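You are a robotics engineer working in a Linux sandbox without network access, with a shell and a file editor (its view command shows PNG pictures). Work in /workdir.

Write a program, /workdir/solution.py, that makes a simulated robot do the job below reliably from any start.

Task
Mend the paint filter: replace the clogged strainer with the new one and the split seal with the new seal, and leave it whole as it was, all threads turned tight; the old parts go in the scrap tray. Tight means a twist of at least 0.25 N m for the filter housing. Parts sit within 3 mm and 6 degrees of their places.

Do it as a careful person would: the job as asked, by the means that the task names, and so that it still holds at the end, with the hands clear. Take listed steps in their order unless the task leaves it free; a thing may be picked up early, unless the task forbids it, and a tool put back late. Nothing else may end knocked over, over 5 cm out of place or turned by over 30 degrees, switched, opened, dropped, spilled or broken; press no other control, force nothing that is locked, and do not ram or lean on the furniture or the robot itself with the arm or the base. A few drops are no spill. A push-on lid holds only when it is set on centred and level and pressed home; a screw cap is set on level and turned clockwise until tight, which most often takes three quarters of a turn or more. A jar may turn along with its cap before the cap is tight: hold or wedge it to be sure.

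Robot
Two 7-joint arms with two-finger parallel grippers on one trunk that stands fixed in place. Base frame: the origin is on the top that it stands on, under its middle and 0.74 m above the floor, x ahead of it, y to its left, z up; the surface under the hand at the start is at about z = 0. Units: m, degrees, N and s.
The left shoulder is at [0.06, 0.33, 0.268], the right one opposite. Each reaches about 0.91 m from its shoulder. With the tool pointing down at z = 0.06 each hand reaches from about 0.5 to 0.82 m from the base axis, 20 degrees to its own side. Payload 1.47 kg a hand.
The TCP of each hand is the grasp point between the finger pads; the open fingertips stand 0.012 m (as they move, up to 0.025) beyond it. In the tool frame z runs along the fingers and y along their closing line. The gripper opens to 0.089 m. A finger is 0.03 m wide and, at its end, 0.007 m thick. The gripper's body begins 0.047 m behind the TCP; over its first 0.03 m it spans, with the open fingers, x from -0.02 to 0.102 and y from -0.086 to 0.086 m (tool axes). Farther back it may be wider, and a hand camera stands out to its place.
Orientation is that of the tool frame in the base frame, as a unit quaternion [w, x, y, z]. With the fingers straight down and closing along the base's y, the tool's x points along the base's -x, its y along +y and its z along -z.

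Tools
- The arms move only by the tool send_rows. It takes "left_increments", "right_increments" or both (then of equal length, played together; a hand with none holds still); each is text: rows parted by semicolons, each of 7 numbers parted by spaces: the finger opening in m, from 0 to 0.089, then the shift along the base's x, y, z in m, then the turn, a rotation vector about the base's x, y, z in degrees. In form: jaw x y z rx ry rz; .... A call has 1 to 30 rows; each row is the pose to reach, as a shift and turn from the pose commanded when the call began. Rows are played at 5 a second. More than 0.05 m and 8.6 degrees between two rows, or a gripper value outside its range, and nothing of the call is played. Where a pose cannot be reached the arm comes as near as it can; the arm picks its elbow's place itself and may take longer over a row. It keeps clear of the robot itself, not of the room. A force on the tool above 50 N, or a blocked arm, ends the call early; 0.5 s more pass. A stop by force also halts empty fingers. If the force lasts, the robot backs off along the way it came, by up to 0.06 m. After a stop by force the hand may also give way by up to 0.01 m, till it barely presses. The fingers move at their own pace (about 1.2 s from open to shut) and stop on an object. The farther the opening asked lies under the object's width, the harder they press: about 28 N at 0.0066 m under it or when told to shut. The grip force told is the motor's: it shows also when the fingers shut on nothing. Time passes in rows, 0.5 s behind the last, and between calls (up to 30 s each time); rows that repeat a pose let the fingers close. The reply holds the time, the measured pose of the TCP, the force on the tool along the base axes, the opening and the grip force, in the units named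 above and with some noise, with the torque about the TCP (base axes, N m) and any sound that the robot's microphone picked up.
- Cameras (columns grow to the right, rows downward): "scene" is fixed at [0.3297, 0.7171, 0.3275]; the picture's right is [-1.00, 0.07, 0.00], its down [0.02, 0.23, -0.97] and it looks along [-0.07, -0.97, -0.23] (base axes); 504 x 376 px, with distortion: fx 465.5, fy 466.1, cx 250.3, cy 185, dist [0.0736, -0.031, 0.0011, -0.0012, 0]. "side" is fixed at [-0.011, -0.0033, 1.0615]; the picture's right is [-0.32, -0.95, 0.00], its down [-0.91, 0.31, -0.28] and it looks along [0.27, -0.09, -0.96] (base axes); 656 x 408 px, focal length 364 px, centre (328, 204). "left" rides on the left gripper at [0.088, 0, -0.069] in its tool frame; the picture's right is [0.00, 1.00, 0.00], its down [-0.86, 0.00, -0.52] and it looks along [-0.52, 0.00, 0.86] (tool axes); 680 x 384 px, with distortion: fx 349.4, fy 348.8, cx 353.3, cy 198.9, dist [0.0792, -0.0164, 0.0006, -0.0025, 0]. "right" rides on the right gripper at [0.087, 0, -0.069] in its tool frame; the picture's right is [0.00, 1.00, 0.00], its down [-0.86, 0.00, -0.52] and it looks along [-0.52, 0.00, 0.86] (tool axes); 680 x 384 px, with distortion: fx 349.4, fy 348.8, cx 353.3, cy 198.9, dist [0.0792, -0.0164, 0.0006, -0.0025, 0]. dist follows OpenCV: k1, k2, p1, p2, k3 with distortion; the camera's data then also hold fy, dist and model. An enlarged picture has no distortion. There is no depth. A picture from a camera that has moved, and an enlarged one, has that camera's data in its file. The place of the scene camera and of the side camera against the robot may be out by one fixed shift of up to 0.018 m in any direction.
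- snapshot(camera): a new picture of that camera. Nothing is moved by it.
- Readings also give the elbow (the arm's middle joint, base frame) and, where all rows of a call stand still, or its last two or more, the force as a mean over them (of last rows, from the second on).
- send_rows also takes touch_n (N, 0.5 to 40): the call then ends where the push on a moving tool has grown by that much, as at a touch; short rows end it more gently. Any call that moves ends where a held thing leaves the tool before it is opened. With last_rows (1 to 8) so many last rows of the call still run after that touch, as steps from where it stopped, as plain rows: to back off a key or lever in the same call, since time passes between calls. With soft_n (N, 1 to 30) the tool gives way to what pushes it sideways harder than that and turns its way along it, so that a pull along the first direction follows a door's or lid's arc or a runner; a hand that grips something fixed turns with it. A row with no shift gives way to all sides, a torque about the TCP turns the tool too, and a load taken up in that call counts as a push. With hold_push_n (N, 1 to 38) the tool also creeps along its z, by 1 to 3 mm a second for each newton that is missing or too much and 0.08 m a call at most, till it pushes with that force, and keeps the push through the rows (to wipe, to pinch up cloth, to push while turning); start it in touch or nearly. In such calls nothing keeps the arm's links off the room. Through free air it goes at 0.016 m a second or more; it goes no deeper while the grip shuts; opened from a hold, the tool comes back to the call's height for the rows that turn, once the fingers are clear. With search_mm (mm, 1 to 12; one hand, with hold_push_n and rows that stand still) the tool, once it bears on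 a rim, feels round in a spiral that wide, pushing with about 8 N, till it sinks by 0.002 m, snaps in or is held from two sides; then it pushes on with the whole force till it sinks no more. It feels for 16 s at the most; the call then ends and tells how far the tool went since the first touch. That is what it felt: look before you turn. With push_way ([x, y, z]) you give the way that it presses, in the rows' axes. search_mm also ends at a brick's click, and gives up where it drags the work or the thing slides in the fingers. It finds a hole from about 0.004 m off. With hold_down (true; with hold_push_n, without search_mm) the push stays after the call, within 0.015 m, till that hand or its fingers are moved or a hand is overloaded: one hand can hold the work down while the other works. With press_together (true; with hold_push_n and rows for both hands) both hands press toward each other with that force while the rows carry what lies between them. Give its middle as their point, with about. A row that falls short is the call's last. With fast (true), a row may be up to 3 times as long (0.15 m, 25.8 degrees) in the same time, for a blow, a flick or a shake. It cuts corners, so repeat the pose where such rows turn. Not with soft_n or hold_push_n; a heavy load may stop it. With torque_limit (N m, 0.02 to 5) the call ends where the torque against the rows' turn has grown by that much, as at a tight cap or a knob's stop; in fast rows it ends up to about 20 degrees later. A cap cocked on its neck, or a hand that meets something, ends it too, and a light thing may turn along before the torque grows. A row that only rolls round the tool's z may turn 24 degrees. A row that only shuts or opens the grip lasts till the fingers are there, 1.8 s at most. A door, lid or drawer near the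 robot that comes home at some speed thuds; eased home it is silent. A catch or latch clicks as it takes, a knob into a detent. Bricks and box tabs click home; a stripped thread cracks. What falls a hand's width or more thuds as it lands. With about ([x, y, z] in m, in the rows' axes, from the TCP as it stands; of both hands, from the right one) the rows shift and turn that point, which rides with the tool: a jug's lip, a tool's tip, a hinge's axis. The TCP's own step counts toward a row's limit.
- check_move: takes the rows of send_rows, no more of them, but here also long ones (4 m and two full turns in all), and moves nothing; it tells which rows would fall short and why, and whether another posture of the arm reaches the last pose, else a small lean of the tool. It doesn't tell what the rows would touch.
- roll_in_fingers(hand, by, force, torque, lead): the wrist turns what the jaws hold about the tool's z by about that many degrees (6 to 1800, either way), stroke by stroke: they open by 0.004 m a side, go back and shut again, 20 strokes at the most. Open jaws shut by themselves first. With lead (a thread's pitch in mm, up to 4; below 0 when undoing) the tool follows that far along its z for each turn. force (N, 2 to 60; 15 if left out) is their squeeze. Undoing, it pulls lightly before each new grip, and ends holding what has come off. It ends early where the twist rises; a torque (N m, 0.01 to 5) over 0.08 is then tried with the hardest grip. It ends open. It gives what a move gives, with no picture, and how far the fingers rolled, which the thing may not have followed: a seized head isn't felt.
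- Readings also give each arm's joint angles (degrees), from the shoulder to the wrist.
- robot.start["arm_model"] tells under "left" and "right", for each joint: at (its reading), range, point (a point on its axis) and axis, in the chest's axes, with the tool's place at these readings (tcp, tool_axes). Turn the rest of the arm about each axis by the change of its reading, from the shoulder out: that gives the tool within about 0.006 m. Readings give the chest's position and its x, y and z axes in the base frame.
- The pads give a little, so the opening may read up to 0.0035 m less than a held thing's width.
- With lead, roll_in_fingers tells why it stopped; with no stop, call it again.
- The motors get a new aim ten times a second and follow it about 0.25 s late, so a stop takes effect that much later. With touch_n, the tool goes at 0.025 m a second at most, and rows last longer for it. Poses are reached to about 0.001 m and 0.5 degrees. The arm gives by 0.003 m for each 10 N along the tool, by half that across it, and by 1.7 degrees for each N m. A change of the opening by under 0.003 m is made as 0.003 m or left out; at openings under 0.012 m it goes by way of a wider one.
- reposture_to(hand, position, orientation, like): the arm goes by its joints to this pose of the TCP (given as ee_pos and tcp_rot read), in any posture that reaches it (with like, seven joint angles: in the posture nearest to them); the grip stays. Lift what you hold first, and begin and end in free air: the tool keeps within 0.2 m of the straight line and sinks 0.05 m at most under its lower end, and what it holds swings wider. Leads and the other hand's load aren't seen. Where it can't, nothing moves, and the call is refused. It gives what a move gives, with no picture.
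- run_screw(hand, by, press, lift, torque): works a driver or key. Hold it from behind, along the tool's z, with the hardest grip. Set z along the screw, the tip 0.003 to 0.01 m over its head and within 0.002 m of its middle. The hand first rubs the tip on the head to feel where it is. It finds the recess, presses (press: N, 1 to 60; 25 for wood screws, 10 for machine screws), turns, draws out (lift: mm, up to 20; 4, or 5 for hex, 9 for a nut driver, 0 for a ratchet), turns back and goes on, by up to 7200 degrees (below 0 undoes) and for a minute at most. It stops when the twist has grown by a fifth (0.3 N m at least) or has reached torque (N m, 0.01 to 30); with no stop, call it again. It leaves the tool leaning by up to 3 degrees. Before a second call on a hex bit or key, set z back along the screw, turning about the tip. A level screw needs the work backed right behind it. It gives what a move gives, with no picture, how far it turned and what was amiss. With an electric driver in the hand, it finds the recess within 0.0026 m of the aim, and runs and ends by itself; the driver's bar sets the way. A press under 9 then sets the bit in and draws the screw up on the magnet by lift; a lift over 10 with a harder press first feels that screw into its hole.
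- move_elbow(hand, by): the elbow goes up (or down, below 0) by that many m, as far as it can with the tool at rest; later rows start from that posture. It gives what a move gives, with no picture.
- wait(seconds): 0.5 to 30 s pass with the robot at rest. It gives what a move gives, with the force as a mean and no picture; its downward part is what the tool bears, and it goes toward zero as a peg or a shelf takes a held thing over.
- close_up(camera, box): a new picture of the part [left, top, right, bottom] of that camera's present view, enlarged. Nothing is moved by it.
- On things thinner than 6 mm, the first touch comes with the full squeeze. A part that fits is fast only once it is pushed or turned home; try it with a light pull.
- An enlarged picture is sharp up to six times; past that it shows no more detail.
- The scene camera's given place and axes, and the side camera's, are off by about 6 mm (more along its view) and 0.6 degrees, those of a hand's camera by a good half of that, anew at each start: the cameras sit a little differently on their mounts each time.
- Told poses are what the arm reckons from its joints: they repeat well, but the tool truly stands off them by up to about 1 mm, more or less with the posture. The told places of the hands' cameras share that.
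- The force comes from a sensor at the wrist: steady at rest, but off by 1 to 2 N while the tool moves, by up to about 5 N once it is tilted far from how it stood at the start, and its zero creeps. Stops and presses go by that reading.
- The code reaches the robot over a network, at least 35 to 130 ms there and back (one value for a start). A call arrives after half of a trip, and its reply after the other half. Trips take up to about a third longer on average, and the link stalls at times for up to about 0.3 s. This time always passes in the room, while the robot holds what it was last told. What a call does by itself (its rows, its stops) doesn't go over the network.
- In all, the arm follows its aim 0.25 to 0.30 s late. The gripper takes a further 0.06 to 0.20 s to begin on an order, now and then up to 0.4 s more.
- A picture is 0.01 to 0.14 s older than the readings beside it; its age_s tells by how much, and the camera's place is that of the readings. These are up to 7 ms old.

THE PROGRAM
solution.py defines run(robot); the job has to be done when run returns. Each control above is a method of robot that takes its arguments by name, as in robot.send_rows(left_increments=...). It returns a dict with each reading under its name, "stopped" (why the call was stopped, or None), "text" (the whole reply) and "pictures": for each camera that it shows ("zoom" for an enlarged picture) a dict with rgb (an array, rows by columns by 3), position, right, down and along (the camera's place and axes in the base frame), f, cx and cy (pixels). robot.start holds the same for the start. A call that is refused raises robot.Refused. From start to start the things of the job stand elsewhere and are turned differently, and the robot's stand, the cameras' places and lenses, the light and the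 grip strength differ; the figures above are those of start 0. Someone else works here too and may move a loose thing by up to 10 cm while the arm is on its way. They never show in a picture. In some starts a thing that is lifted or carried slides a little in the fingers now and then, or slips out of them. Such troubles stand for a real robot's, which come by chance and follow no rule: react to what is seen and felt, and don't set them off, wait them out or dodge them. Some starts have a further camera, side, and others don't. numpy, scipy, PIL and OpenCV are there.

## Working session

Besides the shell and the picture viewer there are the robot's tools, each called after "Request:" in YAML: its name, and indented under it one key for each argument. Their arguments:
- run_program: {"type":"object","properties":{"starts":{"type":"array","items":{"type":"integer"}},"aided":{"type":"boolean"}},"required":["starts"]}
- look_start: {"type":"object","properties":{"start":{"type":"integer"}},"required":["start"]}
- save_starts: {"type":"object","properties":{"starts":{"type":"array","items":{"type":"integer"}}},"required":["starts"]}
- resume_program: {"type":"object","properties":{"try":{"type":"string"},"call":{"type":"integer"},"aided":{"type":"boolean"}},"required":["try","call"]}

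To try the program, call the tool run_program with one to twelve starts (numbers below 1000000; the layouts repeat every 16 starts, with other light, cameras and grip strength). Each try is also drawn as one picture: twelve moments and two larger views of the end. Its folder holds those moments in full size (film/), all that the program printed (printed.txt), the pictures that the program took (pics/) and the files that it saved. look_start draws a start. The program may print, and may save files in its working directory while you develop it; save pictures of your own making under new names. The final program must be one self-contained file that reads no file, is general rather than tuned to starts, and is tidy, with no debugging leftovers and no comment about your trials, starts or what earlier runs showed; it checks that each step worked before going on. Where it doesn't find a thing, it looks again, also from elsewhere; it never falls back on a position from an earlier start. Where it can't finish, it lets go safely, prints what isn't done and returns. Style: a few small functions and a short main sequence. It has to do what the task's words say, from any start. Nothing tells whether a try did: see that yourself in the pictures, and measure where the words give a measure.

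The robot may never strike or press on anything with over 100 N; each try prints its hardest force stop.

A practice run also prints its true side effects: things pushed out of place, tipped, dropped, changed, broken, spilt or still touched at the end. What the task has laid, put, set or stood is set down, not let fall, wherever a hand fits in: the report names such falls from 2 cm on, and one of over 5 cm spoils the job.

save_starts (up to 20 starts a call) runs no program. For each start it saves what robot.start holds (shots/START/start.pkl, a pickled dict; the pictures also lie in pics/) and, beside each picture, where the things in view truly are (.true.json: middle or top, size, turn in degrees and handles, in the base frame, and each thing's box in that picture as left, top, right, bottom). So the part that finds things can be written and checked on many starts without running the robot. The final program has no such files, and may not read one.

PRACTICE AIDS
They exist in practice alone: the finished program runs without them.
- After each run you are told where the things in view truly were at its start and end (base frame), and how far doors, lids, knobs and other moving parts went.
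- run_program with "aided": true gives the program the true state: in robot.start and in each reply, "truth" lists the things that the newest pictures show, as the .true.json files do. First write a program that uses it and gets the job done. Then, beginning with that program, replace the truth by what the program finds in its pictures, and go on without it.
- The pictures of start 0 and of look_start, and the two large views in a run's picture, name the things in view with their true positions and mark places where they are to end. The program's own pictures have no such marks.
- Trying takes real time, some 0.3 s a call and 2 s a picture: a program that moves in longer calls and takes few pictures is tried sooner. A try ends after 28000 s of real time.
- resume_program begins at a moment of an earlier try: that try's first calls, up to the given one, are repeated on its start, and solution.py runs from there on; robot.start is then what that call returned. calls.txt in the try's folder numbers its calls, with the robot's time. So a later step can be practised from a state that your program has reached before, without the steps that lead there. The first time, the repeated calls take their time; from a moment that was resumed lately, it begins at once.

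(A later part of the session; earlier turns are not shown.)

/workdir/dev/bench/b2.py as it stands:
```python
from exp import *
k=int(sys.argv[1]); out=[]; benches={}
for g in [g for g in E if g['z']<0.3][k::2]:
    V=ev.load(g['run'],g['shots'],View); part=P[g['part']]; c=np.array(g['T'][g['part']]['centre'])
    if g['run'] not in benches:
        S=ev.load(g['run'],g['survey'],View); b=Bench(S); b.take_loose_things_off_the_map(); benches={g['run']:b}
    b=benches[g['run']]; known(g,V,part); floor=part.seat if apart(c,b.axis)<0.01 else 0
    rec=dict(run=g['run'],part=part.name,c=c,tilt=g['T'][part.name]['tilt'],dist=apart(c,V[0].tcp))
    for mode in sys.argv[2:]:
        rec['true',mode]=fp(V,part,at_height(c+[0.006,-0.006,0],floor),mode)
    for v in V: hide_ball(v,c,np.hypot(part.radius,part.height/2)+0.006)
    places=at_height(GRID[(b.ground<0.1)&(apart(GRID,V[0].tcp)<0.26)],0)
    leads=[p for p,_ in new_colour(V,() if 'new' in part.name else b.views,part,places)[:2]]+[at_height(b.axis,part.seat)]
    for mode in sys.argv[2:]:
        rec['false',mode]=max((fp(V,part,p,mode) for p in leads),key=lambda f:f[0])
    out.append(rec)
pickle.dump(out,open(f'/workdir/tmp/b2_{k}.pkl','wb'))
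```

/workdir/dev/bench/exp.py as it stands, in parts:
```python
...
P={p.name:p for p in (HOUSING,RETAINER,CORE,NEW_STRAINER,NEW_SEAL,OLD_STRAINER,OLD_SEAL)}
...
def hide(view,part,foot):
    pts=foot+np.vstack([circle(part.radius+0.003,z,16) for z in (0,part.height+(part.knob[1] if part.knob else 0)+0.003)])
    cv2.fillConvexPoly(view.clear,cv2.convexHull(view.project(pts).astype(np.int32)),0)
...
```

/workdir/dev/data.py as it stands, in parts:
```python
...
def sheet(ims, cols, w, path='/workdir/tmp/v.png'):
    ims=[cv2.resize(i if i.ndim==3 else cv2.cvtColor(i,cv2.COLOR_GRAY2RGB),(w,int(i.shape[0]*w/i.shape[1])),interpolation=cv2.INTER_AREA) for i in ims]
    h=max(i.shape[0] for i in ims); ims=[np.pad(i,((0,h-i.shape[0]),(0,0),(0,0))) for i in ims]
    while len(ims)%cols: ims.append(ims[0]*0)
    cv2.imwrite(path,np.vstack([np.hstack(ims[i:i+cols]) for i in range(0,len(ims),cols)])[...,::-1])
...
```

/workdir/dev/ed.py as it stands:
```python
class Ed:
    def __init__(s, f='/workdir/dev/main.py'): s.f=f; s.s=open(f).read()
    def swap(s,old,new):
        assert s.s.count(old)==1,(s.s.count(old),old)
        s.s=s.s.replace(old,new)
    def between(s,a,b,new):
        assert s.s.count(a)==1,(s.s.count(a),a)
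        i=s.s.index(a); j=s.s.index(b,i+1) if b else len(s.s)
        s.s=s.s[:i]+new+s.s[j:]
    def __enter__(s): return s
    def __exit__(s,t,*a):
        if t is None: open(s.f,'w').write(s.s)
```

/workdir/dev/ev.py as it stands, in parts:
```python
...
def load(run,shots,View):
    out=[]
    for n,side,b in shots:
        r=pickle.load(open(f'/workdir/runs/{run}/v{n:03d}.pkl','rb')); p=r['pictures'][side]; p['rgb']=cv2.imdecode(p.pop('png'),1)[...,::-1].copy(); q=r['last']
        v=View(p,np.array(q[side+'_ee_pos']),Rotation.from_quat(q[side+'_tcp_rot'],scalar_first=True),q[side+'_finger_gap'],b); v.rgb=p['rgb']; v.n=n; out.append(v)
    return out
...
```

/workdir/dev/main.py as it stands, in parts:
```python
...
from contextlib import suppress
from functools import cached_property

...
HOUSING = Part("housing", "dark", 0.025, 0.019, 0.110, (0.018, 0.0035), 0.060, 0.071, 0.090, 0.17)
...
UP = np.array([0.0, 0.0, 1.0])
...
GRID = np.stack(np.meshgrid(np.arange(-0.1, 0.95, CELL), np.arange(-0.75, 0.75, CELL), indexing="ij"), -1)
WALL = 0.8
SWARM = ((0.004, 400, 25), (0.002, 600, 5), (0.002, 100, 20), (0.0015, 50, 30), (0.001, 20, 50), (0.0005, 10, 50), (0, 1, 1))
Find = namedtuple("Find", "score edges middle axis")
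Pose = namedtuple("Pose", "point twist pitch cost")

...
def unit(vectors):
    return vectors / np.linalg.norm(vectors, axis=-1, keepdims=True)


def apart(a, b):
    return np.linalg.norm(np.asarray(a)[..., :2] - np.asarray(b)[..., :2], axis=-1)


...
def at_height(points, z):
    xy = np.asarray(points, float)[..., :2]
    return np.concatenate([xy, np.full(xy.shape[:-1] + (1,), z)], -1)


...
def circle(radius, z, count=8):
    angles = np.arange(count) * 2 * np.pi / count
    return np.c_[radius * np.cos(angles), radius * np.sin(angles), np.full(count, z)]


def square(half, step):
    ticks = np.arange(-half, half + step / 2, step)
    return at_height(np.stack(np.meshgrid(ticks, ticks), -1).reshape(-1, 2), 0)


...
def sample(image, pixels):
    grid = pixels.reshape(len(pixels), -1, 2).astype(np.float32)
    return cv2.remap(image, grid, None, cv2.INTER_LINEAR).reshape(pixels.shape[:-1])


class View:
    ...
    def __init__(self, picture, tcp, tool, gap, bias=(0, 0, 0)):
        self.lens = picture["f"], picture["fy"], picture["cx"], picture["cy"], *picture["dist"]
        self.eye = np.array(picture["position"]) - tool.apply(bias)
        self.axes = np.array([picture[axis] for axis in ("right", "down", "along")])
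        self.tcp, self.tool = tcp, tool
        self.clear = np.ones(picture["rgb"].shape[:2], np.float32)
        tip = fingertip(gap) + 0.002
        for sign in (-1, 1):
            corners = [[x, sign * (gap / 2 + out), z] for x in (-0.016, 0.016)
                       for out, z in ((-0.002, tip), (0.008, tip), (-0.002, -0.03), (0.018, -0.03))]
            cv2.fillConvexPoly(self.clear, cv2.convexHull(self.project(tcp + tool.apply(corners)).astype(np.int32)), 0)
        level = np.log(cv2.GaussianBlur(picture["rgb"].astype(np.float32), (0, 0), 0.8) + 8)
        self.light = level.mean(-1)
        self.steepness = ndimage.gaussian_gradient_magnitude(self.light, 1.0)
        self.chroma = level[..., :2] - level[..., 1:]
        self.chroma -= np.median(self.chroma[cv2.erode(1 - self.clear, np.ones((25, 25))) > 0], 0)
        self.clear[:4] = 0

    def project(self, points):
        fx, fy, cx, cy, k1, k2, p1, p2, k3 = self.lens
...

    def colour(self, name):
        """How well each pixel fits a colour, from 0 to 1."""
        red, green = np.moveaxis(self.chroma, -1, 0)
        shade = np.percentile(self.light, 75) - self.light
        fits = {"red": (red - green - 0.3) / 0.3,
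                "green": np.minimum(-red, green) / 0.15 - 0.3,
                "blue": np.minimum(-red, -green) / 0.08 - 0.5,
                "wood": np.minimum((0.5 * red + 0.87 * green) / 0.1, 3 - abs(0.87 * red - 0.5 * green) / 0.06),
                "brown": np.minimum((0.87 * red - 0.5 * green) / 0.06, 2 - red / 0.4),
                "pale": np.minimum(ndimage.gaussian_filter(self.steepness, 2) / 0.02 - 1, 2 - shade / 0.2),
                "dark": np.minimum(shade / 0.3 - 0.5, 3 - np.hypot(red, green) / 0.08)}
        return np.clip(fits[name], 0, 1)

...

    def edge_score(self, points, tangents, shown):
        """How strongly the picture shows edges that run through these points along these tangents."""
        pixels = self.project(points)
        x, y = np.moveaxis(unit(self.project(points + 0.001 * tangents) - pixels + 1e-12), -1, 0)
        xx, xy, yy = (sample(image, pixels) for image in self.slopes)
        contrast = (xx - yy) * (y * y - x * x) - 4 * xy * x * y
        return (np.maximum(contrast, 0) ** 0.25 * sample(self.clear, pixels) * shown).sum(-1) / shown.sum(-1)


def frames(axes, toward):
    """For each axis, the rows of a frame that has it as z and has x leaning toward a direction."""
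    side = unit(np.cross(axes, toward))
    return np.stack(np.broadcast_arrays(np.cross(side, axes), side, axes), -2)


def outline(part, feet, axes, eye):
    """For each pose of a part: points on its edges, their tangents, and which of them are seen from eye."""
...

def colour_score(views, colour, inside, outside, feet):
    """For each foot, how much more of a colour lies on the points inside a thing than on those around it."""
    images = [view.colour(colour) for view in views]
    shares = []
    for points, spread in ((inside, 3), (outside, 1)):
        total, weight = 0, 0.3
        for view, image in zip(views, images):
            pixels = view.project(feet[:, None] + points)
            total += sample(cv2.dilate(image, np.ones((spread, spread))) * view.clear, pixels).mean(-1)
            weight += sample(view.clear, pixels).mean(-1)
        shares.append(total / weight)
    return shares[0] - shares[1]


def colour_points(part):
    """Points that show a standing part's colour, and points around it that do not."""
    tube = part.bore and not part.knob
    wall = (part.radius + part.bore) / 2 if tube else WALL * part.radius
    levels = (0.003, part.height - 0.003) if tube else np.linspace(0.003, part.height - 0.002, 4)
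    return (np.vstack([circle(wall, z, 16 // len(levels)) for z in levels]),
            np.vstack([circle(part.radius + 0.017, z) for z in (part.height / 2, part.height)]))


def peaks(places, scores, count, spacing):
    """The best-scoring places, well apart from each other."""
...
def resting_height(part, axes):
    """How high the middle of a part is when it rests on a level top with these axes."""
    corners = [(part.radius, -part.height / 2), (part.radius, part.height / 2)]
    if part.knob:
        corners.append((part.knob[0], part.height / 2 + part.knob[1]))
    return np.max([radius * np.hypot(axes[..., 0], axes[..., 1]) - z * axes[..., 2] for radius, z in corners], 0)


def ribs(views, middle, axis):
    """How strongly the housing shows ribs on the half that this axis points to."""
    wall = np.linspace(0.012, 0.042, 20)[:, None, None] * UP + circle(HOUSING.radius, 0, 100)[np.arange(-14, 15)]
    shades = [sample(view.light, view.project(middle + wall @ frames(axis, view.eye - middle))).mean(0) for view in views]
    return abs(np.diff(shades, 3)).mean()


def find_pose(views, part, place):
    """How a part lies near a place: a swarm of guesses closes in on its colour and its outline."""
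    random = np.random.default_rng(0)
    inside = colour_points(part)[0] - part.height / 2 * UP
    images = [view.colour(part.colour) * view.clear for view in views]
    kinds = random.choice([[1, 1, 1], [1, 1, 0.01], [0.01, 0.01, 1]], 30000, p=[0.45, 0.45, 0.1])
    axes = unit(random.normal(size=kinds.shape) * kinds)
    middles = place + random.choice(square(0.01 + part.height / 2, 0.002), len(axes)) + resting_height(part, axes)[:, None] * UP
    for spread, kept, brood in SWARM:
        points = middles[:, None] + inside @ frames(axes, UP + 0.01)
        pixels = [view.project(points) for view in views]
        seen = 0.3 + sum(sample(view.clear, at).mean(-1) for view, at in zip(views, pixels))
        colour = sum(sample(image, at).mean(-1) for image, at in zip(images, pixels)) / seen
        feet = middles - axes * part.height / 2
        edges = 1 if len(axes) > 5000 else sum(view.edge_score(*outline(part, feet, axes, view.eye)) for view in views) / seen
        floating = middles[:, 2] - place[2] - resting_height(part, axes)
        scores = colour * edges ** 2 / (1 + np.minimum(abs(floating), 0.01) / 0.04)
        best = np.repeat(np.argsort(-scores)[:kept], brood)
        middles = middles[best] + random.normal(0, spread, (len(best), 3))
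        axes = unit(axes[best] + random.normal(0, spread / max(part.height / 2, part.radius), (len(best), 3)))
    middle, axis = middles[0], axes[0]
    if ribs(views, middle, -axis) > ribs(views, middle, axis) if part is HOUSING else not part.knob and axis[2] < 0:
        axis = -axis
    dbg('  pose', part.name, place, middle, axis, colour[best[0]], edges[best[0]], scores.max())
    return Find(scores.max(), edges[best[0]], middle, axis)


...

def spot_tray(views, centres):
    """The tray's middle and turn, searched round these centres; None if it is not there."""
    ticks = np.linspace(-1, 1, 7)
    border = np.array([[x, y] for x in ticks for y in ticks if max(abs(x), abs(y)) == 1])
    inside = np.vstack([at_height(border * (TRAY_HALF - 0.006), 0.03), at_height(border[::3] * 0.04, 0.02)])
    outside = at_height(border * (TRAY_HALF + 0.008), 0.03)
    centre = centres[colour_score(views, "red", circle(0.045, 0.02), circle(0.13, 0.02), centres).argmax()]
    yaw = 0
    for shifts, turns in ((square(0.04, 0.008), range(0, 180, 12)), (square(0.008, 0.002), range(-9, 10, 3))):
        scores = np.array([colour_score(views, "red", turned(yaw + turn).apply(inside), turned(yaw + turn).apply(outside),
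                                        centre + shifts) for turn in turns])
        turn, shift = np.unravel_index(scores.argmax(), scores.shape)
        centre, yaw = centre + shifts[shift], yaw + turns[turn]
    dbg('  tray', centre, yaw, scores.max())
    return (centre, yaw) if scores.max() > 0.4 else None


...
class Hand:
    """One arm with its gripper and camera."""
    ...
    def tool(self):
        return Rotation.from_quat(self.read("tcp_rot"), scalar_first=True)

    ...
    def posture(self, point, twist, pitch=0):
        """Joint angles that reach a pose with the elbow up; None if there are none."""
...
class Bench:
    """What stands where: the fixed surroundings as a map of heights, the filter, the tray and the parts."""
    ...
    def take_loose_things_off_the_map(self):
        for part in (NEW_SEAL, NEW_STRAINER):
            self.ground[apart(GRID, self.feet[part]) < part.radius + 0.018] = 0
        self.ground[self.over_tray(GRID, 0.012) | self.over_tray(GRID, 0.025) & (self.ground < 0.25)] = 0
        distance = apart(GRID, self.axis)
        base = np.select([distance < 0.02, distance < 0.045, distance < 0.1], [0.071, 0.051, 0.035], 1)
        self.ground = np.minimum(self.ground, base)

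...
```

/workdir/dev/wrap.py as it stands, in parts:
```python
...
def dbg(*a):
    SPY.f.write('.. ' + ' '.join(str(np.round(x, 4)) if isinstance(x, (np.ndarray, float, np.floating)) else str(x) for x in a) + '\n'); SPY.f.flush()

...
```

```bash
cd /workdir/dev/bench; cat > r2.py <<'E'
import pickle,numpy as np,sys
R=[r for k in (0,1) for r in pickle.load(open(f'/workdir/tmp/b2_{k}.pkl','rb'))]
modes=[k[1] for k in R[0] if k[0]=='true']
for r in sorted(R,key=lambda r:r['part']):
    s=f"{r['run'][-2:]} {r['part'][:9]:9} t{r['tilt']:3} d{r['dist']:.2f}"
    for m in modes:
        t,f=r['true',m],r['false',m]; err=np.linalg.norm(t[3]-r['c'])*1000
        s+=f" |{err:3.0f} c{t[1]*100:2.0f} e{t[2]*100:2.0f} v{t[5]:.1f}/c{f[1]*100:2.0f} e{f[2]*100:2.0f}"
    print(s)
E
(for k in 0 1; do OMP_NUM_THREADS=1 python3 b2.py $k _raw _cap r50 & done; wait); python3 r2.py
```

```text
17 clogged s t 90 d0.00 |  2 c51 e28 v3.0/c18 e16 |  3 c55 e72 v3.0/c28 e34 |  3 c50 e55 v3.0/c17 e32
25 clogged s t 90 d0.00 |  6 c72 e31 v3.0/c62 e29 |  6 c70 e75 v3.0/c60 e56 |  6 c71 e49 v3.0/c58 e42
27 clogged s t 90 d0.00 |  1 c71 e34 v2.9/c52 e22 |  1 c72 e82 v2.9/c52 e52 |  1 c71 e60 v2.9/c53 e33
29 clogged s t 90 d0.03 |  2 c44 e27 v3.0/c57 e22 |  1 c44 e72 v3.0/c62 e53 |  2 c45 e49 v3.0/c57 e43
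31 clogged s t 90 d0.00 |  2 c59 e29 v3.0/c51 e25 |  2 c58 e76 v3.0/c69 e54 |  2 c60 e46 v3.0/c60 e40
64 clogged s t  0 d0.03 |  3 c55 e45 v3.0/c42 e18 |  3 c55 e86 v3.0/c41 e37 |  3 c50 e48 v3.0/c39 e27
24 clogged s t 90 d0.00 |  1 c75 e32 v3.0/c60 e20 |  1 c75 e81 v3.0/c60 e55 |  1 c73 e63 v3.0/c61 e46
25 clogged s t  0 d0.00 |  2 c73 e34 v3.0/c58 e24 |  4 c75 e83 v3.0/c66 e52 |  2 c71 e61 v3.0/c55 e38
50 clogged s t  0 d0.00 |  3 c62 e27 v3.0/c37 e17 |  1 c54 e71 v3.0/c38 e46 |  1 c52 e49 v3.0/c58 e26
52 clogged s t 90 d0.07 |  3 c66 e47 v2.5/c60 e24 |  1 c63 e87 v2.6/c62 e55 |  1 c63 e55 v2.5/c59 e46
24 core      t  0 d0.00 |  2 c91 e32 v3.0/c68 e33 |  1 c91 e82 v3.0/c73 e70 |  2 c90 e55 v3.0/c68 e54
49 core      t180 d0.01 |  2 c91 e36 v3.0/c41 e25 |  1 c91 e83 v3.0/c43 e59 |  3 c91 e64 v3.0/c62 e47
50 core      t  0 d0.00 | 21 c64 e31 v3.0/c74 e27 | 21 c73 e54 v3.0/c77 e63 | 29 c74 e37 v3.0/c77 e53
52 core      t 90 d0.03 |  1 c91 e39 v2.9/c55 e34 |  1 c91 e85 v2.9/c62 e72 |  1 c91 e66 v2.9/c53 e49
53 core      t  0 d0.01 |  2 c91 e36 v3.0/c76 e29 |  2 c91 e85 v3.0/c84 e59 |  4 c91 e65 v3.0/c84 e44
17 core      t  0 d0.31 |100 c79 e18 v1.8/c87 e20 | 98 c80 e44 v1.7/c87 e54 | 97 c81 e28 v1.7/c87 e43
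25 core      t 90 d0.04 |  7 c91 e32 v3.0/c85 e38 |  4 c91 e78 v3.0/c86 e69 |  7 c91 e60 v3.0/c85 e52
27 core      t  0 d0.04 |  2 c91 e33 v3.0/c73 e24 |  2 c91 e83 v3.0/c73 e66 |  3 c91 e53 v3.0/c86 e41
29 core      t 90 d0.00 |  1 c89 e32 v3.0/c59 e29 |  1 c89 e81 v3.0/c87 e54 |  2 c88 e65 v3.0/c88 e41
31 core      t 90 d0.06 |  2 c89 e34 v2.5/c80 e40 |  2 c89 e83 v2.5/c71 e67 |  2 c89 e68 v2.5/c64 e54
49 core      t 90 d0.02 |  4 c91 e29 v3.0/c56 e20 |  3 c91 e76 v3.0/c58 e51 |  4 c91 e61 v3.0/c54 e40
49 core      t180 d0.00 |  2 c91 e36 v3.0/c79 e17 |  2 c91 e84 v3.0/c64 e46 |  3 c91 e66 v3.0/c63 e54
50 core      t  0 d0.05 | 10 c80 e30 v3.0/c69 e18 | 10 c79 e60 v3.0/c71 e44 | 10 c79 e38 v3.0/c76 e34
52 core      t  0 d0.02 |  2 c90 e37 v3.0/c80 e28 |  1 c90 e83 v3.0/c82 e64 |  2 c90 e58 v3.0/c82 e44
64 core      t 90 d0.09 |  2 c85 e35 v1.7/c81 e23 |  3 c85 e74 v1.8/c83 e56 |  3 c85 e58 v1.7/c59 e42
17 housing   t 90 d0.00 |  3 c91 e28 v3.0/c77 e18 |  3 c91 e73 v3.0/c78 e44 |  3 c91 e53 v3.0/c76 e32
27 housing   t 90 d0.01 |  1 c91 e27 v3.0/c73 e21 |  1 c91 e72 v3.0/c74 e54 |  1 c91 e57 v3.0/c74 e40
29 housing   t 90 d0.03 |  1 c90 e28 v3.0/c44 e 8 |  1 c90 e72 v3.0/c44 e22 |  1 c90 e51 v3.0/c29 e26
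31 housing   t 90 d0.00 |  1 c86 e26 v3.0/c82 e19 |  1 c86 e68 v3.0/c82 e53 |  2 c86 e49 v3.0/c81 e42
49 housing   t  0 d0.02 |  2 c85 e21 v2.9/c51 e21 |  2 c85 e54 v2.9/c51 e50 |  1 c85 e41 v3.0/c51 e44
51 housing   t107 d0.16 |  2 c78 e37 v2.1/c57 e16 |  2 c77 e83 v2.1/c59 e43 |  2 c77 e56 v2.1/c50 e38
52 housing   t 90 d0.12 |  2 c88 e32 v2.2/c61 e23 |  1 c88 e79 v2.2/c65 e46 |  1 c88 e56 v2.2/c74 e29
52 housing   t  0 d0.01 |  1 c77 e23 v3.0/c62 e17 |  1 c78 e57 v3.0/c60 e47 |  1 c76 e45 v3.0/c63 e34
24 housing   t 90 d0.03 |  2 c90 e26 v3.0/c71 e21 |  2 c91 e71 v3.0/c73 e56 |  2 c90 e56 v3.0/c69 e45
25 housing   t 90 d0.00 |  2 c83 e24 v3.0/c63 e23 |  3 c84 e64 v3.0/c79 e55 |  1 c83 e44 v3.0/c79 e43
52 housing   t 90 d0.02 |  2 c88 e29 v3.0/c61 e17 |  2 c88 e74 v3.0/c61 e47 |  1 c88 e53 v3.0/c55 e36
52 new seal  t180 d0.04 |  2 c91 e49 v3.0/c 0 e 4 |  1 c91 e91 v3.0/c 0 e12 |  2 c91 e72 v3.0/c 0 e 7
54 new seal  t180 d0.11 |  2 c87 e43 v2.0/c 0 e 6 |  2 c87 e87 v2.0/c 0 e17 |  2 c87 e71 v2.0/c 0 e12
24 new strai t 90 d0.00 |  4 c86 e32 v3.0/c28 e20 |  2 c86 e78 v3.0/c25 e53 |  1 c82 e62 v3.0/c28 e36
49 new strai t  0 d0.02 |  2 c43 e30 v3.0/c27 e28 |  3 c49 e70 v3.0/c36 e59 |  2 c40 e49 v3.0/c43 e48
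25 new strai t 90 d0.09 |  4 c77 e36 v3.0/c29 e20 |  5 c76 e82 v3.0/c29 e52 |  6 c77 e61 v3.0/c29 e42
27 new strai t 90 d0.04 |  2 c81 e35 v3.0/c23 e21 |  2 c83 e79 v3.0/c27 e49 |  2 c81 e65 v3.0/c27 e43
29 new strai t 90 d0.00 |  1 c88 e37 v3.0/c40 e16 |  2 c89 e81 v3.0/c41 e43 |  1 c88 e67 v3.0/c40 e39
53 new strai t 90 d0.10 |  0 c75 e33 v2.5/c23 e16 |  0 c74 e75 v2.5/c24 e43 |  1 c76 e59 v2.5/c21 e36
24 retainer  t180 d0.00 |  3 c91 e42 v3.0/c61 e19 |  3 c91 e91 v3.0/c57 e44 |  3 c90 e69 v3.0/c59 e29
25 retainer  t140 d0.02 |  8 c73 e34 v3.0/c85 e23 |  7 c71 e70 v3.0/c85 e58 |  8 c74 e47 v3.0/c85 e43
52 retainer  t 90 d0.08 |  4 c87 e35 v2.0/c87 e23 |  4 c87 e74 v2.0/c87 e59 |  5 c87 e48 v2.0/c87 e46
53 retainer  t  0 d0.01 |  5 c91 e35 v3.0/c62 e15 |  4 c91 e78 v3.0/c46 e39 |  6 c91 e65 v3.0/c62 e23
54 retainer  t  0 d0.09 |  3 c87 e35 v2.0/c78 e23 |  2 c87 e77 v2.0/c81 e63 |  5 c87 e60 v2.0/c87 e45
17 retainer  t 90 d0.00 |  4 c91 e37 v3.0/c87 e24 |  4 c91 e76 v3.0/c85 e56 |  4 c91 e48 v3.0/c84 e42
27 retainer  t180 d0.00 |  3 c91 e40 v3.0/c86 e27 |  3 c91 e89 v3.0/c86 e66 |  2 c90 e70 v3.0/c87 e50
29 retainer  t 90 d0.00 |  3 c91 e36 v3.0/c83 e24 |  2 c91 e77 v3.0/c84 e58 |  3 c91 e55 v3.0/c84 e45
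31 retainer  t 89 d0.08 |  6 c72 e27 v2.8/c86 e24 |  8 c69 e63 v2.4/c79 e61 |  7 c70 e39 v2.8/c77 e46
52 retainer  t  0 d0.01 |  3 c91 e37 v3.0/c 0 e 1 |  3 c91 e81 v3.0/c 0 e 4 |  3 c91 e61 v3.0/c 0 e 3
53 retainer  t 90 d0.13 |  4 c87 e32 v2.0/c11 e 8 |  3 c87 e74 v2.0/c12 e19 |  5 c87 e52 v2.0/c19 e11
54 retainer  t  0 d0.08 |  4 c91 e35 v3.0/c87 e23 |  3 c91 e76 v3.0/c86 e58 |  6 c91 e62 v3.0/c86 e43
17 split sea t  0 d0.02 |  2 c89 e27 v3.0/c21 e18 |  1 c90 e70 v3.0/c20 e51 |  1 c89 e55 v3.0/c21 e38
25 split sea t  0 d0.00 |  4 c78 e28 v3.0/c57 e32 |  4 c78 e71 v3.0/c62 e71 |  3 c79 e56 v3.0/c60 e53
27 split sea t  0 d0.01 |  1 c87 e26 v3.0/c44 e20 |  1 c86 e70 v3.0/c35 e58 |  2 c87 e61 v3.0/c27 e44
29 split sea t  0 d0.02 |  1 c78 e27 v3.0/c44 e29 |  1 c79 e71 v3.0/c56 e67 |  1 c78 e58 v3.0/c59 e46
52 split sea t 34 d0.04 |  2 c88 e44 v3.0/c54 e29 |  4 c88 e86 v3.0/c49 e63 |  2 c88 e64 v3.0/c44 e49
54 split sea t  0 d0.00 |  4 c91 e46 v3.0/c44 e35 |  4 c91 e91 v3.0/c50 e60 |  3 c91 e72 v3.0/c45 e57
24 split sea t  0 d0.00 |  1 c75 e26 v3.0/c65 e25 |  1 c76 e70 v3.0/c63 e63 |  1 c76 e60 v3.0/c56 e56
53 split sea t  0 d0.00 |  3 c87 e47 v3.0/c41 e26 |  4 c88 e91 v3.0/c38 e64 |  3 c87 e72 v3.0/c28 e51
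```

```bash
cd /workdir/dev/bench; cat > b3.py <<'E'
from exp import *
R={(r['run'],r['part'],tuple(r['c'])):r for k in (0,1) for r in pickle.load(open(f'/workdir/tmp/b2_{k}.pkl','rb'))}
benches={}; ims=[]
def col(views,part,middle,axis):
    pts=middle+(colour_points(part)[0]-part.height/2*UP)@frames(axis,UP+0.01)
    px=[v.project(pts) for v in views]
    return sum(sample(v.colour(part.colour)*v.clear,p).mean() for v,p in zip(views,px))/(0.3+sum(sample(v.clear,p).mean() for v,p in zip(views,px)))
for g in [g for g in E if g['z']<0.3]:
    part=P[g['part']]; c=np.array(g['T'][g['part']]['centre']); r=R[g['run'],g['part'],tuple(c)]
    t,f=r['true','_cap'],r['false','_cap']
    if f[2]<0.57: continue
    if g['run'] not in benches: benches={g['run']:ev.load(g['run'],g['survey'],View)}
    S=benches[g['run']]; V=ev.load(g['run'],g['shots'],View)
    u=max(V,key=lambda v:sample(cv2.erode(v.clear,np.ones((30,30))),v.project(f[3][None]))[0]); p=u.project(f[3]); h=190 if part.height>0.05 else 130; k=220/h
    im=cv2.resize(cv2.getRectSubPix(u.rgb,(h,h),tuple(map(float,p))),(220,220),interpolation=cv2.INTER_CUBIC)
    pts,_,sh=outline(part,(f[3]-f[4]*part.height/2)[None],f[4][None],u.eye)
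    for q in (u.project(pts[sh])-p)*k+109.5: cv2.circle(im,(int(round(q[0])),int(round(q[1]))),1,(0,255,0),-1)
    cv2.putText(im,f"{part.name[:8]} c{f[1]*100:.0f} b{col(S,part,f[3],f[4])*100:.0f} e{f[2]*100:.0f} Tb{col(S,part,t[3],t[4])*100:.0f}",(2,14),0,0.45,(255,255,0),1); ims.append(im)
data.sheet(ims,8,220)
E
python3 b3.py
```

```text
(no output)
```

View /workdir/tmp/v.png

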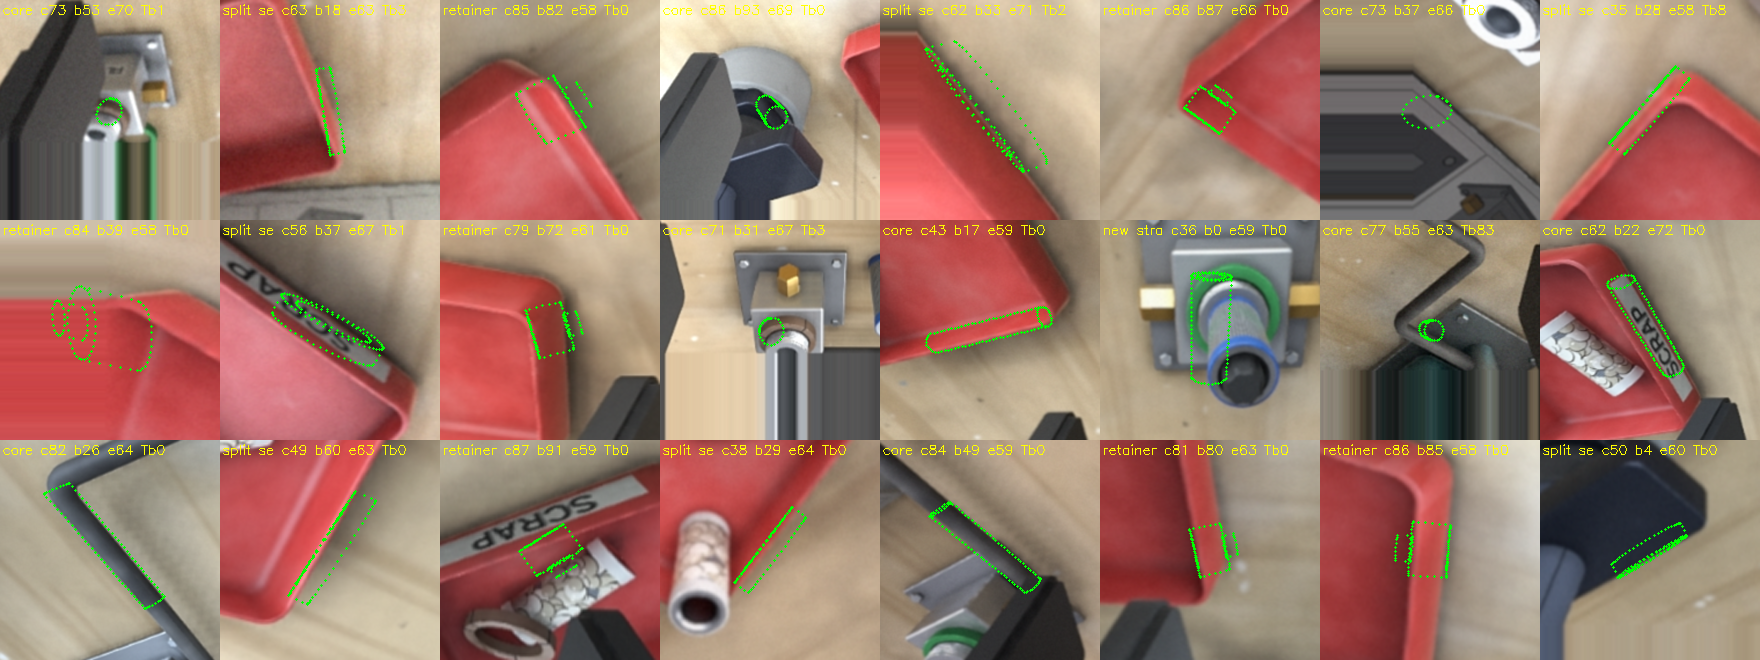

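```bash
cd /workdir/dev/bench; cat > b4.py <<'E'
from exp import *
import glob,types,re
st=pickle.load(open(sorted(glob.glob('/workdir/shots/*/start.pkl'))[0],'rb'))
h=Hand(types.SimpleNamespace(start=st),'left'); print(h.base, h.model['range'])
for z in (0.024,0.22):
  for r in (0.10,0.13,0.16,0.19,0.22,0.68,0.72,0.76,0.80,0.84):
    p=np.array([*(h.base+r*np.array([0.7,-0.714])),z])
    print(z,r,' | '.join(f'{tw}:'+''.join('x' if h.posture(p,tw,pi) is not None else '.' for pi in (-30,-15,0,15,30,45)) for tw in (0,45,90,135,165)))
for run in sorted(glob.glob('/workdir/runs/018*')+glob.glob('/workdir/runs/015*')):
    l=[l for l in open(run+'/log.txt') if l.startswith('.. survey')][0]
    side=l.split()[2]; base=np.array([0.06,0.33 if side=='left' else -0.33])
    T=[np.array(eval(x)) for x in re.findall(r'T(\[[^]]*\])',l)]
    print(int(run.split('start')[1])%16,side[0],np.round([apart(t,base) for t in T],2),end='; ')
E
python3 b4.py
```

```text
[0.06 0.33] [[-175.0, 175.0], [-116.0, 118.0], [-175.0, 175.0], [-3.0, 181.0], [-175.0, 175.0], [-95.0, 178.0], [-175.0, 175.0]]
0.024 0.1 0:x..... | 45:x..... | 90:.....x | 135:....x. | 165:......
0.024 0.13 0:x..... | 45:x..... | 90:.....x | 135:....xx | 165:......
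0.024 0.16 0:xx.... | 45:x..... | 90:.....x | 135:....xx | 165:...x..
0.024 0.19 0:xx.... | 45:xx.... | 90:x...xx | 135:...xxx | 165:...x..
0.024 0.22 0:xxx... | 45:xxx... | 90:xxxxxx | 135:..xxxx | 165:x.xx..
0.024 0.68 0:..xxxx | 45:..xxxx | 90:xxxxxx | 135:xxx... | 165:xxx...
0.024 0.72 0:..xxxx | 45:..xxxx | 90:.xxx.. | 135:xxx... | 165:xxx...
0.024 0.76 0:...xxx | 45:...xxx | 90:...... | 135:xx.... | 165:xx....
0.024 0.8 0:....xx | 45:....xx | 90:...... | 135:x..... | 165:x.....
0.024 0.84 0:.....x | 45:...... | 90:...... | 135:...... | 165:......
0.22 0.1 0:xxxx.. | 45:xxxxxx | 90:xxxxxx | 135:xxxxxx | 165:xxxxx.
0.22 0.13 0:xxxx.. | 45:xxxxxx | 90:xxxxxx | 135:xxxxxx | 165:xxxxx.
0.22 0.16 0:xxxx.. | 45:xxxxxx | 90:xxxxxx | 135:xxxxxx | 165:.xxxx.
0.22 0.19 0:xxxx.. | 45:xxxxxx | 90:xxxxxx | 135:xxxxxx | 165:.xxxxx
0.22 0.22 0:xxxx.. | 45:xxxxxx | 90:xxxxxx | 135:xxxxxx | 165:.xxxxx
0.22 0.68 0:..xxxx | 45:..xxxx | 90:xxxxxx | 135:xxx... | 165:xxx...
0.22 0.72 0:...xxx | 45:...xxx | 90:...... | 135:xx.... | 165:xx....
0.22 0.76 0:...xxx | 45:....xx | 90:...... | 135:x..... | 165:xx....
0.22 0.8 0:....xx | 45:.....x | 90:...... | 135:...... | 165:x.....
0.22 0.84 0:.....x | 45:...... | 90:...... | 135:...... | 165:......
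1 ( [0.64 0.59 0.44 0.34]; 10 ( [0.22 0.34 0.29]; 11 ( [0.4  0.5  0.33]; 12 ( [0.29 0.4  0.36 0.38]; 14 ( [0.6  0.69 0.31]; 2 ( [0.53 0.74 0.66 0.88]; 3 ( [0.22 0.34 0.26]; 4 ( [0.53 0.68 0.63 0.78]; 6 ( [0.22 0.17 0.4  0.46]; 7 ( [0.53 0.62 0.52 0.88]; 8 ( [0.53 0.52 0.7  0.72]; 9 ( [0.6  0.57 0.54]; 0 l [0.58 0.46 0.61]; 1 l [0.58 0.65 0.44 0.41]; 2 l [0.39 0.4  0.44]; 4 l [0.39 0.48 0.38 0.32]; 5 l [0.39 0.25 0.5 ]; 6 l [0.58 0.54 0.5 ]; 7 l [0.39 0.33 0.52 0.5 ]; 11 l [0.57 0.43 0.64]; 12 l [0.55 0.45 0.57]; 13 l [0.58 0.43 0.66 0.55]; 14 l [0.54 0.53 0.58]; 15 l [0.5  0.38 0.42]; 
```

```bash
cd /workdir/dev && python3 - <<'E'
from ed import Ed
with Ed() as e:
    e.swap('''WALL = 0.8
SWARM = ((0.004, 400, 25), (0.002, 600, 5), (0.002, 100, 20), (0.0015, 50, 30), (0.001, 20, 50), (0.0005, 10, 50), (0, 1, 1))
Find = namedtuple("Find", "score edges middle axis")
''','''# The rounds of a search for a pose: how many guesses are kept, how many each begets, and how far those scatter.
ROUNDS = ((400, 25, 0.004), (600, 5, 0.002), (100, 20, 0.002), (50, 30, 0.0015), (20, 50, 0.001), (10, 50, 0.0005), (1, 1, 0))
SURE, FAINT = 0.2, 0.03
Find = namedtuple("Find", "score middle axis")
''')
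    e.swap("WALL * part.radius","0.8 * part.radius")
    e.swap('''            corners = [[x, sign * (gap / 2 + out), z] for x in (-0.016, 0.016)
                       for out, z in ((-0.002, tip), (0.008, tip), (-0.002, -0.03), (0.018, -0.03))]
            cv2.fillConvexPoly(self.clear, cv2.convexHull(self.project(tcp + tool.apply(corners)).astype(np.int32)), 0)
''','''            self.hide(tcp + tool.apply([[x, sign * (gap / 2 + out), z] for x in (-0.016, 0.016)
                                        for out, z in ((-0.002, tip), (0.008, tip), (-0.002, -0.03), (0.018, -0.03))]))
''')
    e.swap('''    def colour(self, name):
''','''    def hide(self, corners):
        """Leave out what lies behind a known body with these corners."""
        cv2.fillConvexPoly(self.clear, cv2.convexHull(self.project(corners).astype(np.int32)), 0)

    def colour(self, name):
''')
    e.swap('''"blue": np.minimum(-red, -green) / 0.08 - 0.5,''','''"blue": cv2.dilate(np.minimum(-red, -green), np.ones((5, 5))) / 0.1 - 0.7,''')
    e.swap('''"pale": np.minimum(ndimage.gaussian_filter(self.steepness, 2) / 0.02 - 1, 2 - shade / 0.2),''',
           '''"pale": np.min([ndimage.gaussian_filter(self.steepness, 2) / 0.02 - 1, 2 - shade / 0.2, 3 + (red + green) / 0.1], 0),''')
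    e.between('    def edge_score(','def frames(','''    def edge_score(self, points, tangents, shown, cap=np.inf):
        """How strongly the picture shows edges that run through these points along these tangents."""
        pixels = self.project(points)
        x, y = np.moveaxis(unit(self.project(points + 0.001 * tangents) - pixels + 1e-9), -1, 0)
        xx, xy, yy = (sample(image, pixels) for image in self.slopes)
        contrast = np.maximum((xx - yy) * (y * y - x * x) - 4 * xy * x * y, 0) ** 0.25
        return (np.minimum(contrast, cap) * sample(self.clear, pixels) * shown).sum(-1) / shown.sum(-1)


''')
    e.between('def colour_score(','def colour_points(','''def coverage(views, points):
    """In how many of the views each set of points is seen, counted with a little doubt."""
    return 0.3 + sum(sample(view.clear, view.project(points)).mean(-1) for view in views)


def colour_share(views, colour, points, spread=1):
    """How much of each set of points shows a colour."""
    images = [cv2.dilate(view.colour(colour), np.ones((spread, spread))) * view.clear for view in views]
    return sum(sample(image, view.project(points)).mean(-1) for view, image in zip(views, images)) / coverage(views, points)


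def solidity(views, points):
    """Near 1 for each set of points through which no view sees bare wood."""
    return np.prod([1 - sample(view.bench, view.project(points)).mean(-1) for view in views], 0)


def colour_score(views, colour, inside, outside, feet):
    """For each foot, how much more of a colour lies on the points inside a thing than on those around it."""
    return colour_share(views, colour, feet[:, None] + inside, 3) - colour_share(views, colour, feet[:, None] + outside)


''')
    e.between('def find_pose(','def spot_tray(','''def first_guesses(part, place, random):
    """Many middles and axes with which a part might lie near a place on the bench, or sit on its seat."""
    if place[2]:
        axes = unit(UP + random.normal(size=(3000, 3)) * random.choice([0.01, 0.2], (3000, 1)))
        middles = random.choice(square(0.004, 0.002), len(axes)) + at_height(axes, 0) * part.height / 4
    else:
        kinds = random.choice([[1, 1, 1], [1, 1, 0.01], [0.01, 0.01, 1]], 30000, p=[0.45, 0.45, 0.1])
        axes = unit(random.normal(size=kinds.shape) * kinds)
        middles = random.choice(square(0.01 + part.height / 2, 0.002), len(axes))
    middles[:, 2] = resting_height(part, axes) + np.maximum(random.normal(-0.008, 0.015, len(axes)), 0)
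    return place + middles, axes


def find_pose(views, earlier, part, place):
    """How a part lies near a place: guesses close in on its outline and on colour that the earlier views lack."""
    random = np.random.default_rng(0)
    middles, axes = first_guesses(part, place, random)
    inside = colour_points(part)[0] - part.height / 2 * UP
    for kept, brood, scatter in ROUNDS:
        points = middles[:, None] + inside @ frames(axes, UP + 0.01)
        floating = abs(middles[:, 2] - place[2] - resting_height(part, axes))
        scores = colour_share(views, part.colour, points) * solidity(views, points) / (1 + np.minimum(floating, 0.01) / 0.04)
        if len(axes) <= 3000:
            feet = middles - axes * part.height / 2
            edges = sum(view.edge_score(*outline(part, feet, axes, view.eye), 0.35) / 0.35 for view in views)
            scores *= (edges / coverage(views, points)) ** 2
        if not place[2]:
            scores *= (1 - 0.8 * colour_share(earlier, part.colour, points)) ** 2
        best = np.repeat(np.argsort(-scores)[:kept], brood)
        middles = middles[best] + random.normal(0, scatter, (len(best), 3))
        axes = unit(axes[best] + random.normal(0, scatter / max(part.height / 2, part.radius), (len(best), 3)))
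    middle, axis = middles[0], axes[0]
    if ribs(views, middle, -axis) > ribs(views, middle, axis) if part is HOUSING else not part.knob and axis[2] < 0:
        axis = -axis
    dbg('  pose', part.name, place, middle, axis, scores.max())
    return Find(scores.max(), middle, axis)


def leads(views, earlier, part, places):
    """The places that show most of a part's colour that the earlier views did not."""
    inside = circle(np.hypot(*colour_points(part)[0][0, :2]), min(part.radius, part.height / 2))
    outside = circle(part.height / 2 + part.radius + 0.015, 0.01)
    now, before = (colour_score(pictures, part.colour, inside, outside, places) for pictures in (views, earlier))
    return [place for place, _ in peaks(places, (now - np.maximum(before, 0)) * solidity(views, places[:, None] + inside), 4, 0.06)]


''')
    e.swap('''        self.clear[:4] = 0
''','''        self.clear[:4] = 0
        self.colour = cache(self.colour)
''')
    e.swap("from functools import cached_property","from functools import cache, cached_property")
E
cd bench; cat > b5.py <<'E'
from exp import *
k=int(sys.argv[1]); benches={}; f=open(f'/workdir/tmp/b5_{k}.txt','w')
def cyl(part,foot): return foot+np.vstack([circle(part.radius+0.003,z,16) for z in (0,part.height+0.008)])
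sel=[g for g in E if not sys.argv[2:] or g['part'] in sys.argv[2:]]
for g in sel[:len(sel)//2] if k==0 else sel[len(sel)//2:]:
    V=ev.load(g['run'],g['shots'],View); part=P[g['part']]; c=np.array(g['T'][g['part']]['centre']); t0=time.time()
    if g['run'] not in benches:
        benches={}; S=ev.load(g['run'],g['survey'],View); b=Bench(S); b.take_loose_things_off_the_map(); benches={g['run']:b}
    b=benches[g['run']]
    for name,t in g['T'].items():
        if name in P and P[name] is not part and (t['tilt']<5 or t['tilt']>175) and t['foot_top_z'][0]<0.02:
            for v in V: v.hide(cyl(P[name],at_height(np.array(t['centre']),t['foot_top_z'][0])))
    earlier=() if 'new' in part.name else b.views
    places=at_height(GRID[(b.ground<0.1)&(apart(GRID,V[0].tcp)<1.2*g['z'])],0)
    s=f"{g['part'][:9]:9} z{g['z']:.1f} {g['run'][-2:]} t{g['T'][part.name]['tilt']:3} h{c[2]*1000:3.0f} d{apart(c,V[0].tcp):.2f}"
    for p in leads(V,earlier,part,places)+[at_height(b.axis,part.seat)]:
        r=find_pose(V,earlier,part,p); err=np.linalg.norm(r.middle-c)
        s+=f" {'S' if p[2] else ''}{'*' if err<0.009 else '+' if err<0.02 else ''}{r.score*100:.0f}"
    print(s,f'({time.time()-t0:.0f}s)',file=f,flush=True)
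E
(for k in 0 1; do OMP_NUM_THREADS=1 python3 b5.py $k & done; wait); sort /workdir/tmp/b5_?.txt
```

```text
clogged s z0.2 17 t 90 h 13 d0.00 *28 16 17 2 S0 (6s)
clogged s z0.2 24 t 90 h 13 d0.00 *48 13 17 14 S9 (5s)
clogged s z0.2 25 t  0 h 35 d0.00 *47 17 23 20 S12 (5s)
clogged s z0.2 25 t 90 h 13 d0.00 *38 15 20 *38 S10 (6s)
clogged s z0.2 27 t 90 h 13 d0.00 *42 13 12 7 S14 (6s)
clogged s z0.2 29 t 90 h 13 d0.03 *22 28 6 18 S0 (5s)
clogged s z0.2 31 t 90 h 13 d0.00 *34 31 13 26 S10 (6s)
clogged s z0.2 50 t  0 h106 d0.00 3 20 23 11 S*26 (10s)
clogged s z0.2 52 t 90 h 17 d0.07 *52 2 19 22 S0 (11s)
clogged s z0.4 17 t 90 h 13 d0.06 *38 11 13 9 S6 (6s)
clogged s z0.4 24 t 90 h 13 d0.07 *47 10 12 16 S7 (6s)
clogged s z0.4 25 t  0 h 35 d0.00 *40 14 4 14 S17 (5s)
clogged s z0.4 25 t 90 h 13 d0.06 *50 14 15 10 S19 (6s)
clogged s z0.4 27 t 90 h 13 d0.06 *51 19 22 16 S17 (6s)
clogged s z0.4 29 t 90 h 13 d0.07 *42 14 20 1 S7 (6s)
clogged s z0.4 50 t  0 h106 d0.00 26 21 13 22 S*26 (6s)
core      z0.2 17 t  0 h 48 d0.31 24 6 23 11 S8 (5s)
core      z0.2 24 t  0 h 48 d0.00 *60 16 18 10 S8 (4s)
core      z0.2 25 t 90 h  8 d0.04 *54 18 8 3 S3 (4s)
core      z0.2 27 t  0 h 48 d0.04 21 *62 19 22 S10 (5s)
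core      z0.2 29 t 90 h  8 d0.00 *58 28 10 21 S10 (5s)
core      z0.2 31 t 90 h  8 d0.06 *63 *63 12 9 S105 (5s)
core      z0.2 49 t 90 h  8 d0.02 *49 *49 12 21 S26 (4s)
core      z0.2 49 t180 h 48 d0.00 *64 6 5 4 S21 (5s)
core      z0.2 49 t180 h 48 d0.01 *63 41 3 21 S15 (5s)
core      z0.2 50 t  0 h104 d0.00 11 13 3 6 S+16 (4s)
core      z0.2 50 t  0 h104 d0.05 19 23 4 30 S+27 (4s)
core      z0.2 52 t  0 h 48 d0.02 *63 23 26 21 S7 (4s)
core      z0.2 52 t 90 h  8 d0.03 *65 26 *65 10 S12 (5s)
core      z0.4 24 t  0 h 48 d0.00 *63 24 28 26 S24 (5s)
core      z0.4 25 t 90 h  8 d0.05 *61 42 40 34 S25 (5s)
core      z0.4 27 t  0 h 48 d0.04 *65 33 34 28 S22 (5s)
core      z0.4 29 t 90 h  8 d0.03 *67 17 39 39 S23 (11s)
core      z0.4 31 t 90 h  8 d0.06 *55 17 47 44 S34 (5s)
core      z0.4 49 t 90 h  8 d0.16 44 53 46 8 S20 (5s)
core      z0.4 49 t180 h 48 d0.05 *47 50 8 11 S21 (5s)
core      z0.4 49 t180 h 48 d0.07 *70 50 8 11 S21 (5s)
core      z0.4 50 t  0 h104 d0.00 14 5 8 16 S+38 (4s)
core      z0.4 50 t  0 h104 d0.09 16 15 19 9 S27 (4s)
housing   z0.2 17 t 90 h 25 d0.00 *46 6 *45 5 S6 (9s)
housing   z0.2 24 t 90 h 25 d0.03 *44 *44 9 5 S8 (8s)
housing   z0.2 25 t 90 h 25 d0.00 *33 7 *33 8 S4 (13s)
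housing   z0.2 27 t 90 h 25 d0.01 *48 6 6 11 S4 (58s)
housing   z0.2 29 t 90 h 25 d0.03 *45 *45 2 3 S0 (9s)
housing   z0.2 31 t 90 h 25 d0.00 *40 9 11 *40 S5 (9s)
housing   z0.2 49 t  0 h121 d0.02 6 3 7 6 S*20 (9s)
housing   z0.2 51 t107 h 43 d0.16 *53 *54 5 +42 S3 (13s)
housing   z0.4 17 t 90 h 25 d0.06 *56 *56 13 4 S12 (16s)
housing   z0.4 24 t 90 h 25 d0.06 *52 *52 7 9 S12 (14s)
housing   z0.4 27 t 90 h 25 d0.08 *51 12 4 12 S14 (13s)
housing   z0.4 29 t 90 h 25 d0.08 *55 *55 7 7 S6 (14s)
housing   z0.4 31 t 90 h 25 d0.09 *58 *57 6 5 S9 (14s)
housing   z0.4 49 t  0 h121 d0.06 24 14 13 9 S*27 (14s)
new seal  z0.2 52 t180 h  5 d0.04 *73 S0 (2s)
new strai z0.2 24 t 90 h 13 d0.00 *54 *54 3 1 S1 (4s)
new strai z0.2 25 t 90 h 13 d0.09 *48 *47 1 1 S0 (4s)
new strai z0.2 27 t 90 h 13 d0.04 *53 3 *53 1 S2 (4s)
new strai z0.2 29 t 90 h 13 d0.00 *58 *59 4 3 S2 (4s)
new strai z0.2 49 t  0 h106 d0.02 9 9 9 9 S*24 (3s)
new strai z0.4 24 t 90 h 13 d0.09 *61 *60 6 2 S0 (4s)
new strai z0.4 27 t 90 h 13 d0.08 *64 *64 3 2 S0 (5s)
new strai z0.4 29 t 90 h 13 d0.05 *60 *60 7 S0 (3s)
new strai z0.4 49 t  0 h106 d0.06 22 S*23 (2s)
retainer  z0.2 17 t 90 h 14 d0.00 *53 26 S0 (3s)
retainer  z0.2 24 t180 h 11 d0.00 *74 S9 (2s)
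retainer  z0.2 25 t140 h 13 d0.02 +35 22 7 5 S0 (5s)
retainer  z0.2 27 t180 h 11 d0.00 *73 8 17 6 S0 (5s)
retainer  z0.2 29 t 90 h 14 d0.00 *54 15 3 16 S0 (5s)
retainer  z0.2 31 t 89 h 14 d0.08 *24 26 S1 (3s)
retainer  z0.2 52 t  0 h 11 d0.01 *59 S0 (2s)
retainer  z0.2 52 t 90 h 14 d0.08 *77 2 7 4 S0 (6s)
retainer  z0.4 17 t 90 h 14 d0.09 *51 17 16 7 S0 (6s)
retainer  z0.4 24 t180 h 11 d0.00 *74 16 15 17 S11 (5s)
retainer  z0.4 25 t140 h 13 d0.08 *46 5 5 7 S0 (5s)
retainer  z0.4 27 t180 h 11 d0.00 *73 19 13 22 S0 (5s)
retainer  z0.4 29 t 90 h 14 d0.06 *62 15 13 9 S0 (6s)
split sea z0.2 17 t  0 h  5 d0.02 *43 5 3 3 S2 (6s)
split sea z0.2 24 t  0 h  5 d0.00 *34 18 9 2 S1 (7s)
split sea z0.2 25 t  0 h  5 d0.00 *39 16 2 14 S0 (7s)
split sea z0.2 27 t  0 h  5 d0.01 *37 2 8 4 S1 (7s)
split sea z0.2 29 t  0 h  5 d0.02 *39 10 10 3 S0 (7s)
split sea z0.2 52 t 34 h 22 d0.04 *64 10 4 2 S1 (6s)
split sea z0.4 17 t  0 h  5 d0.02 *37 20 11 8 S3 (7s)
split sea z0.4 24 t  0 h  5 d0.00 *31 10 9 6 S2 (6s)
split sea z0.4 27 t  0 h  5 d0.01 *30 7 16 4 S1 (8s)
```

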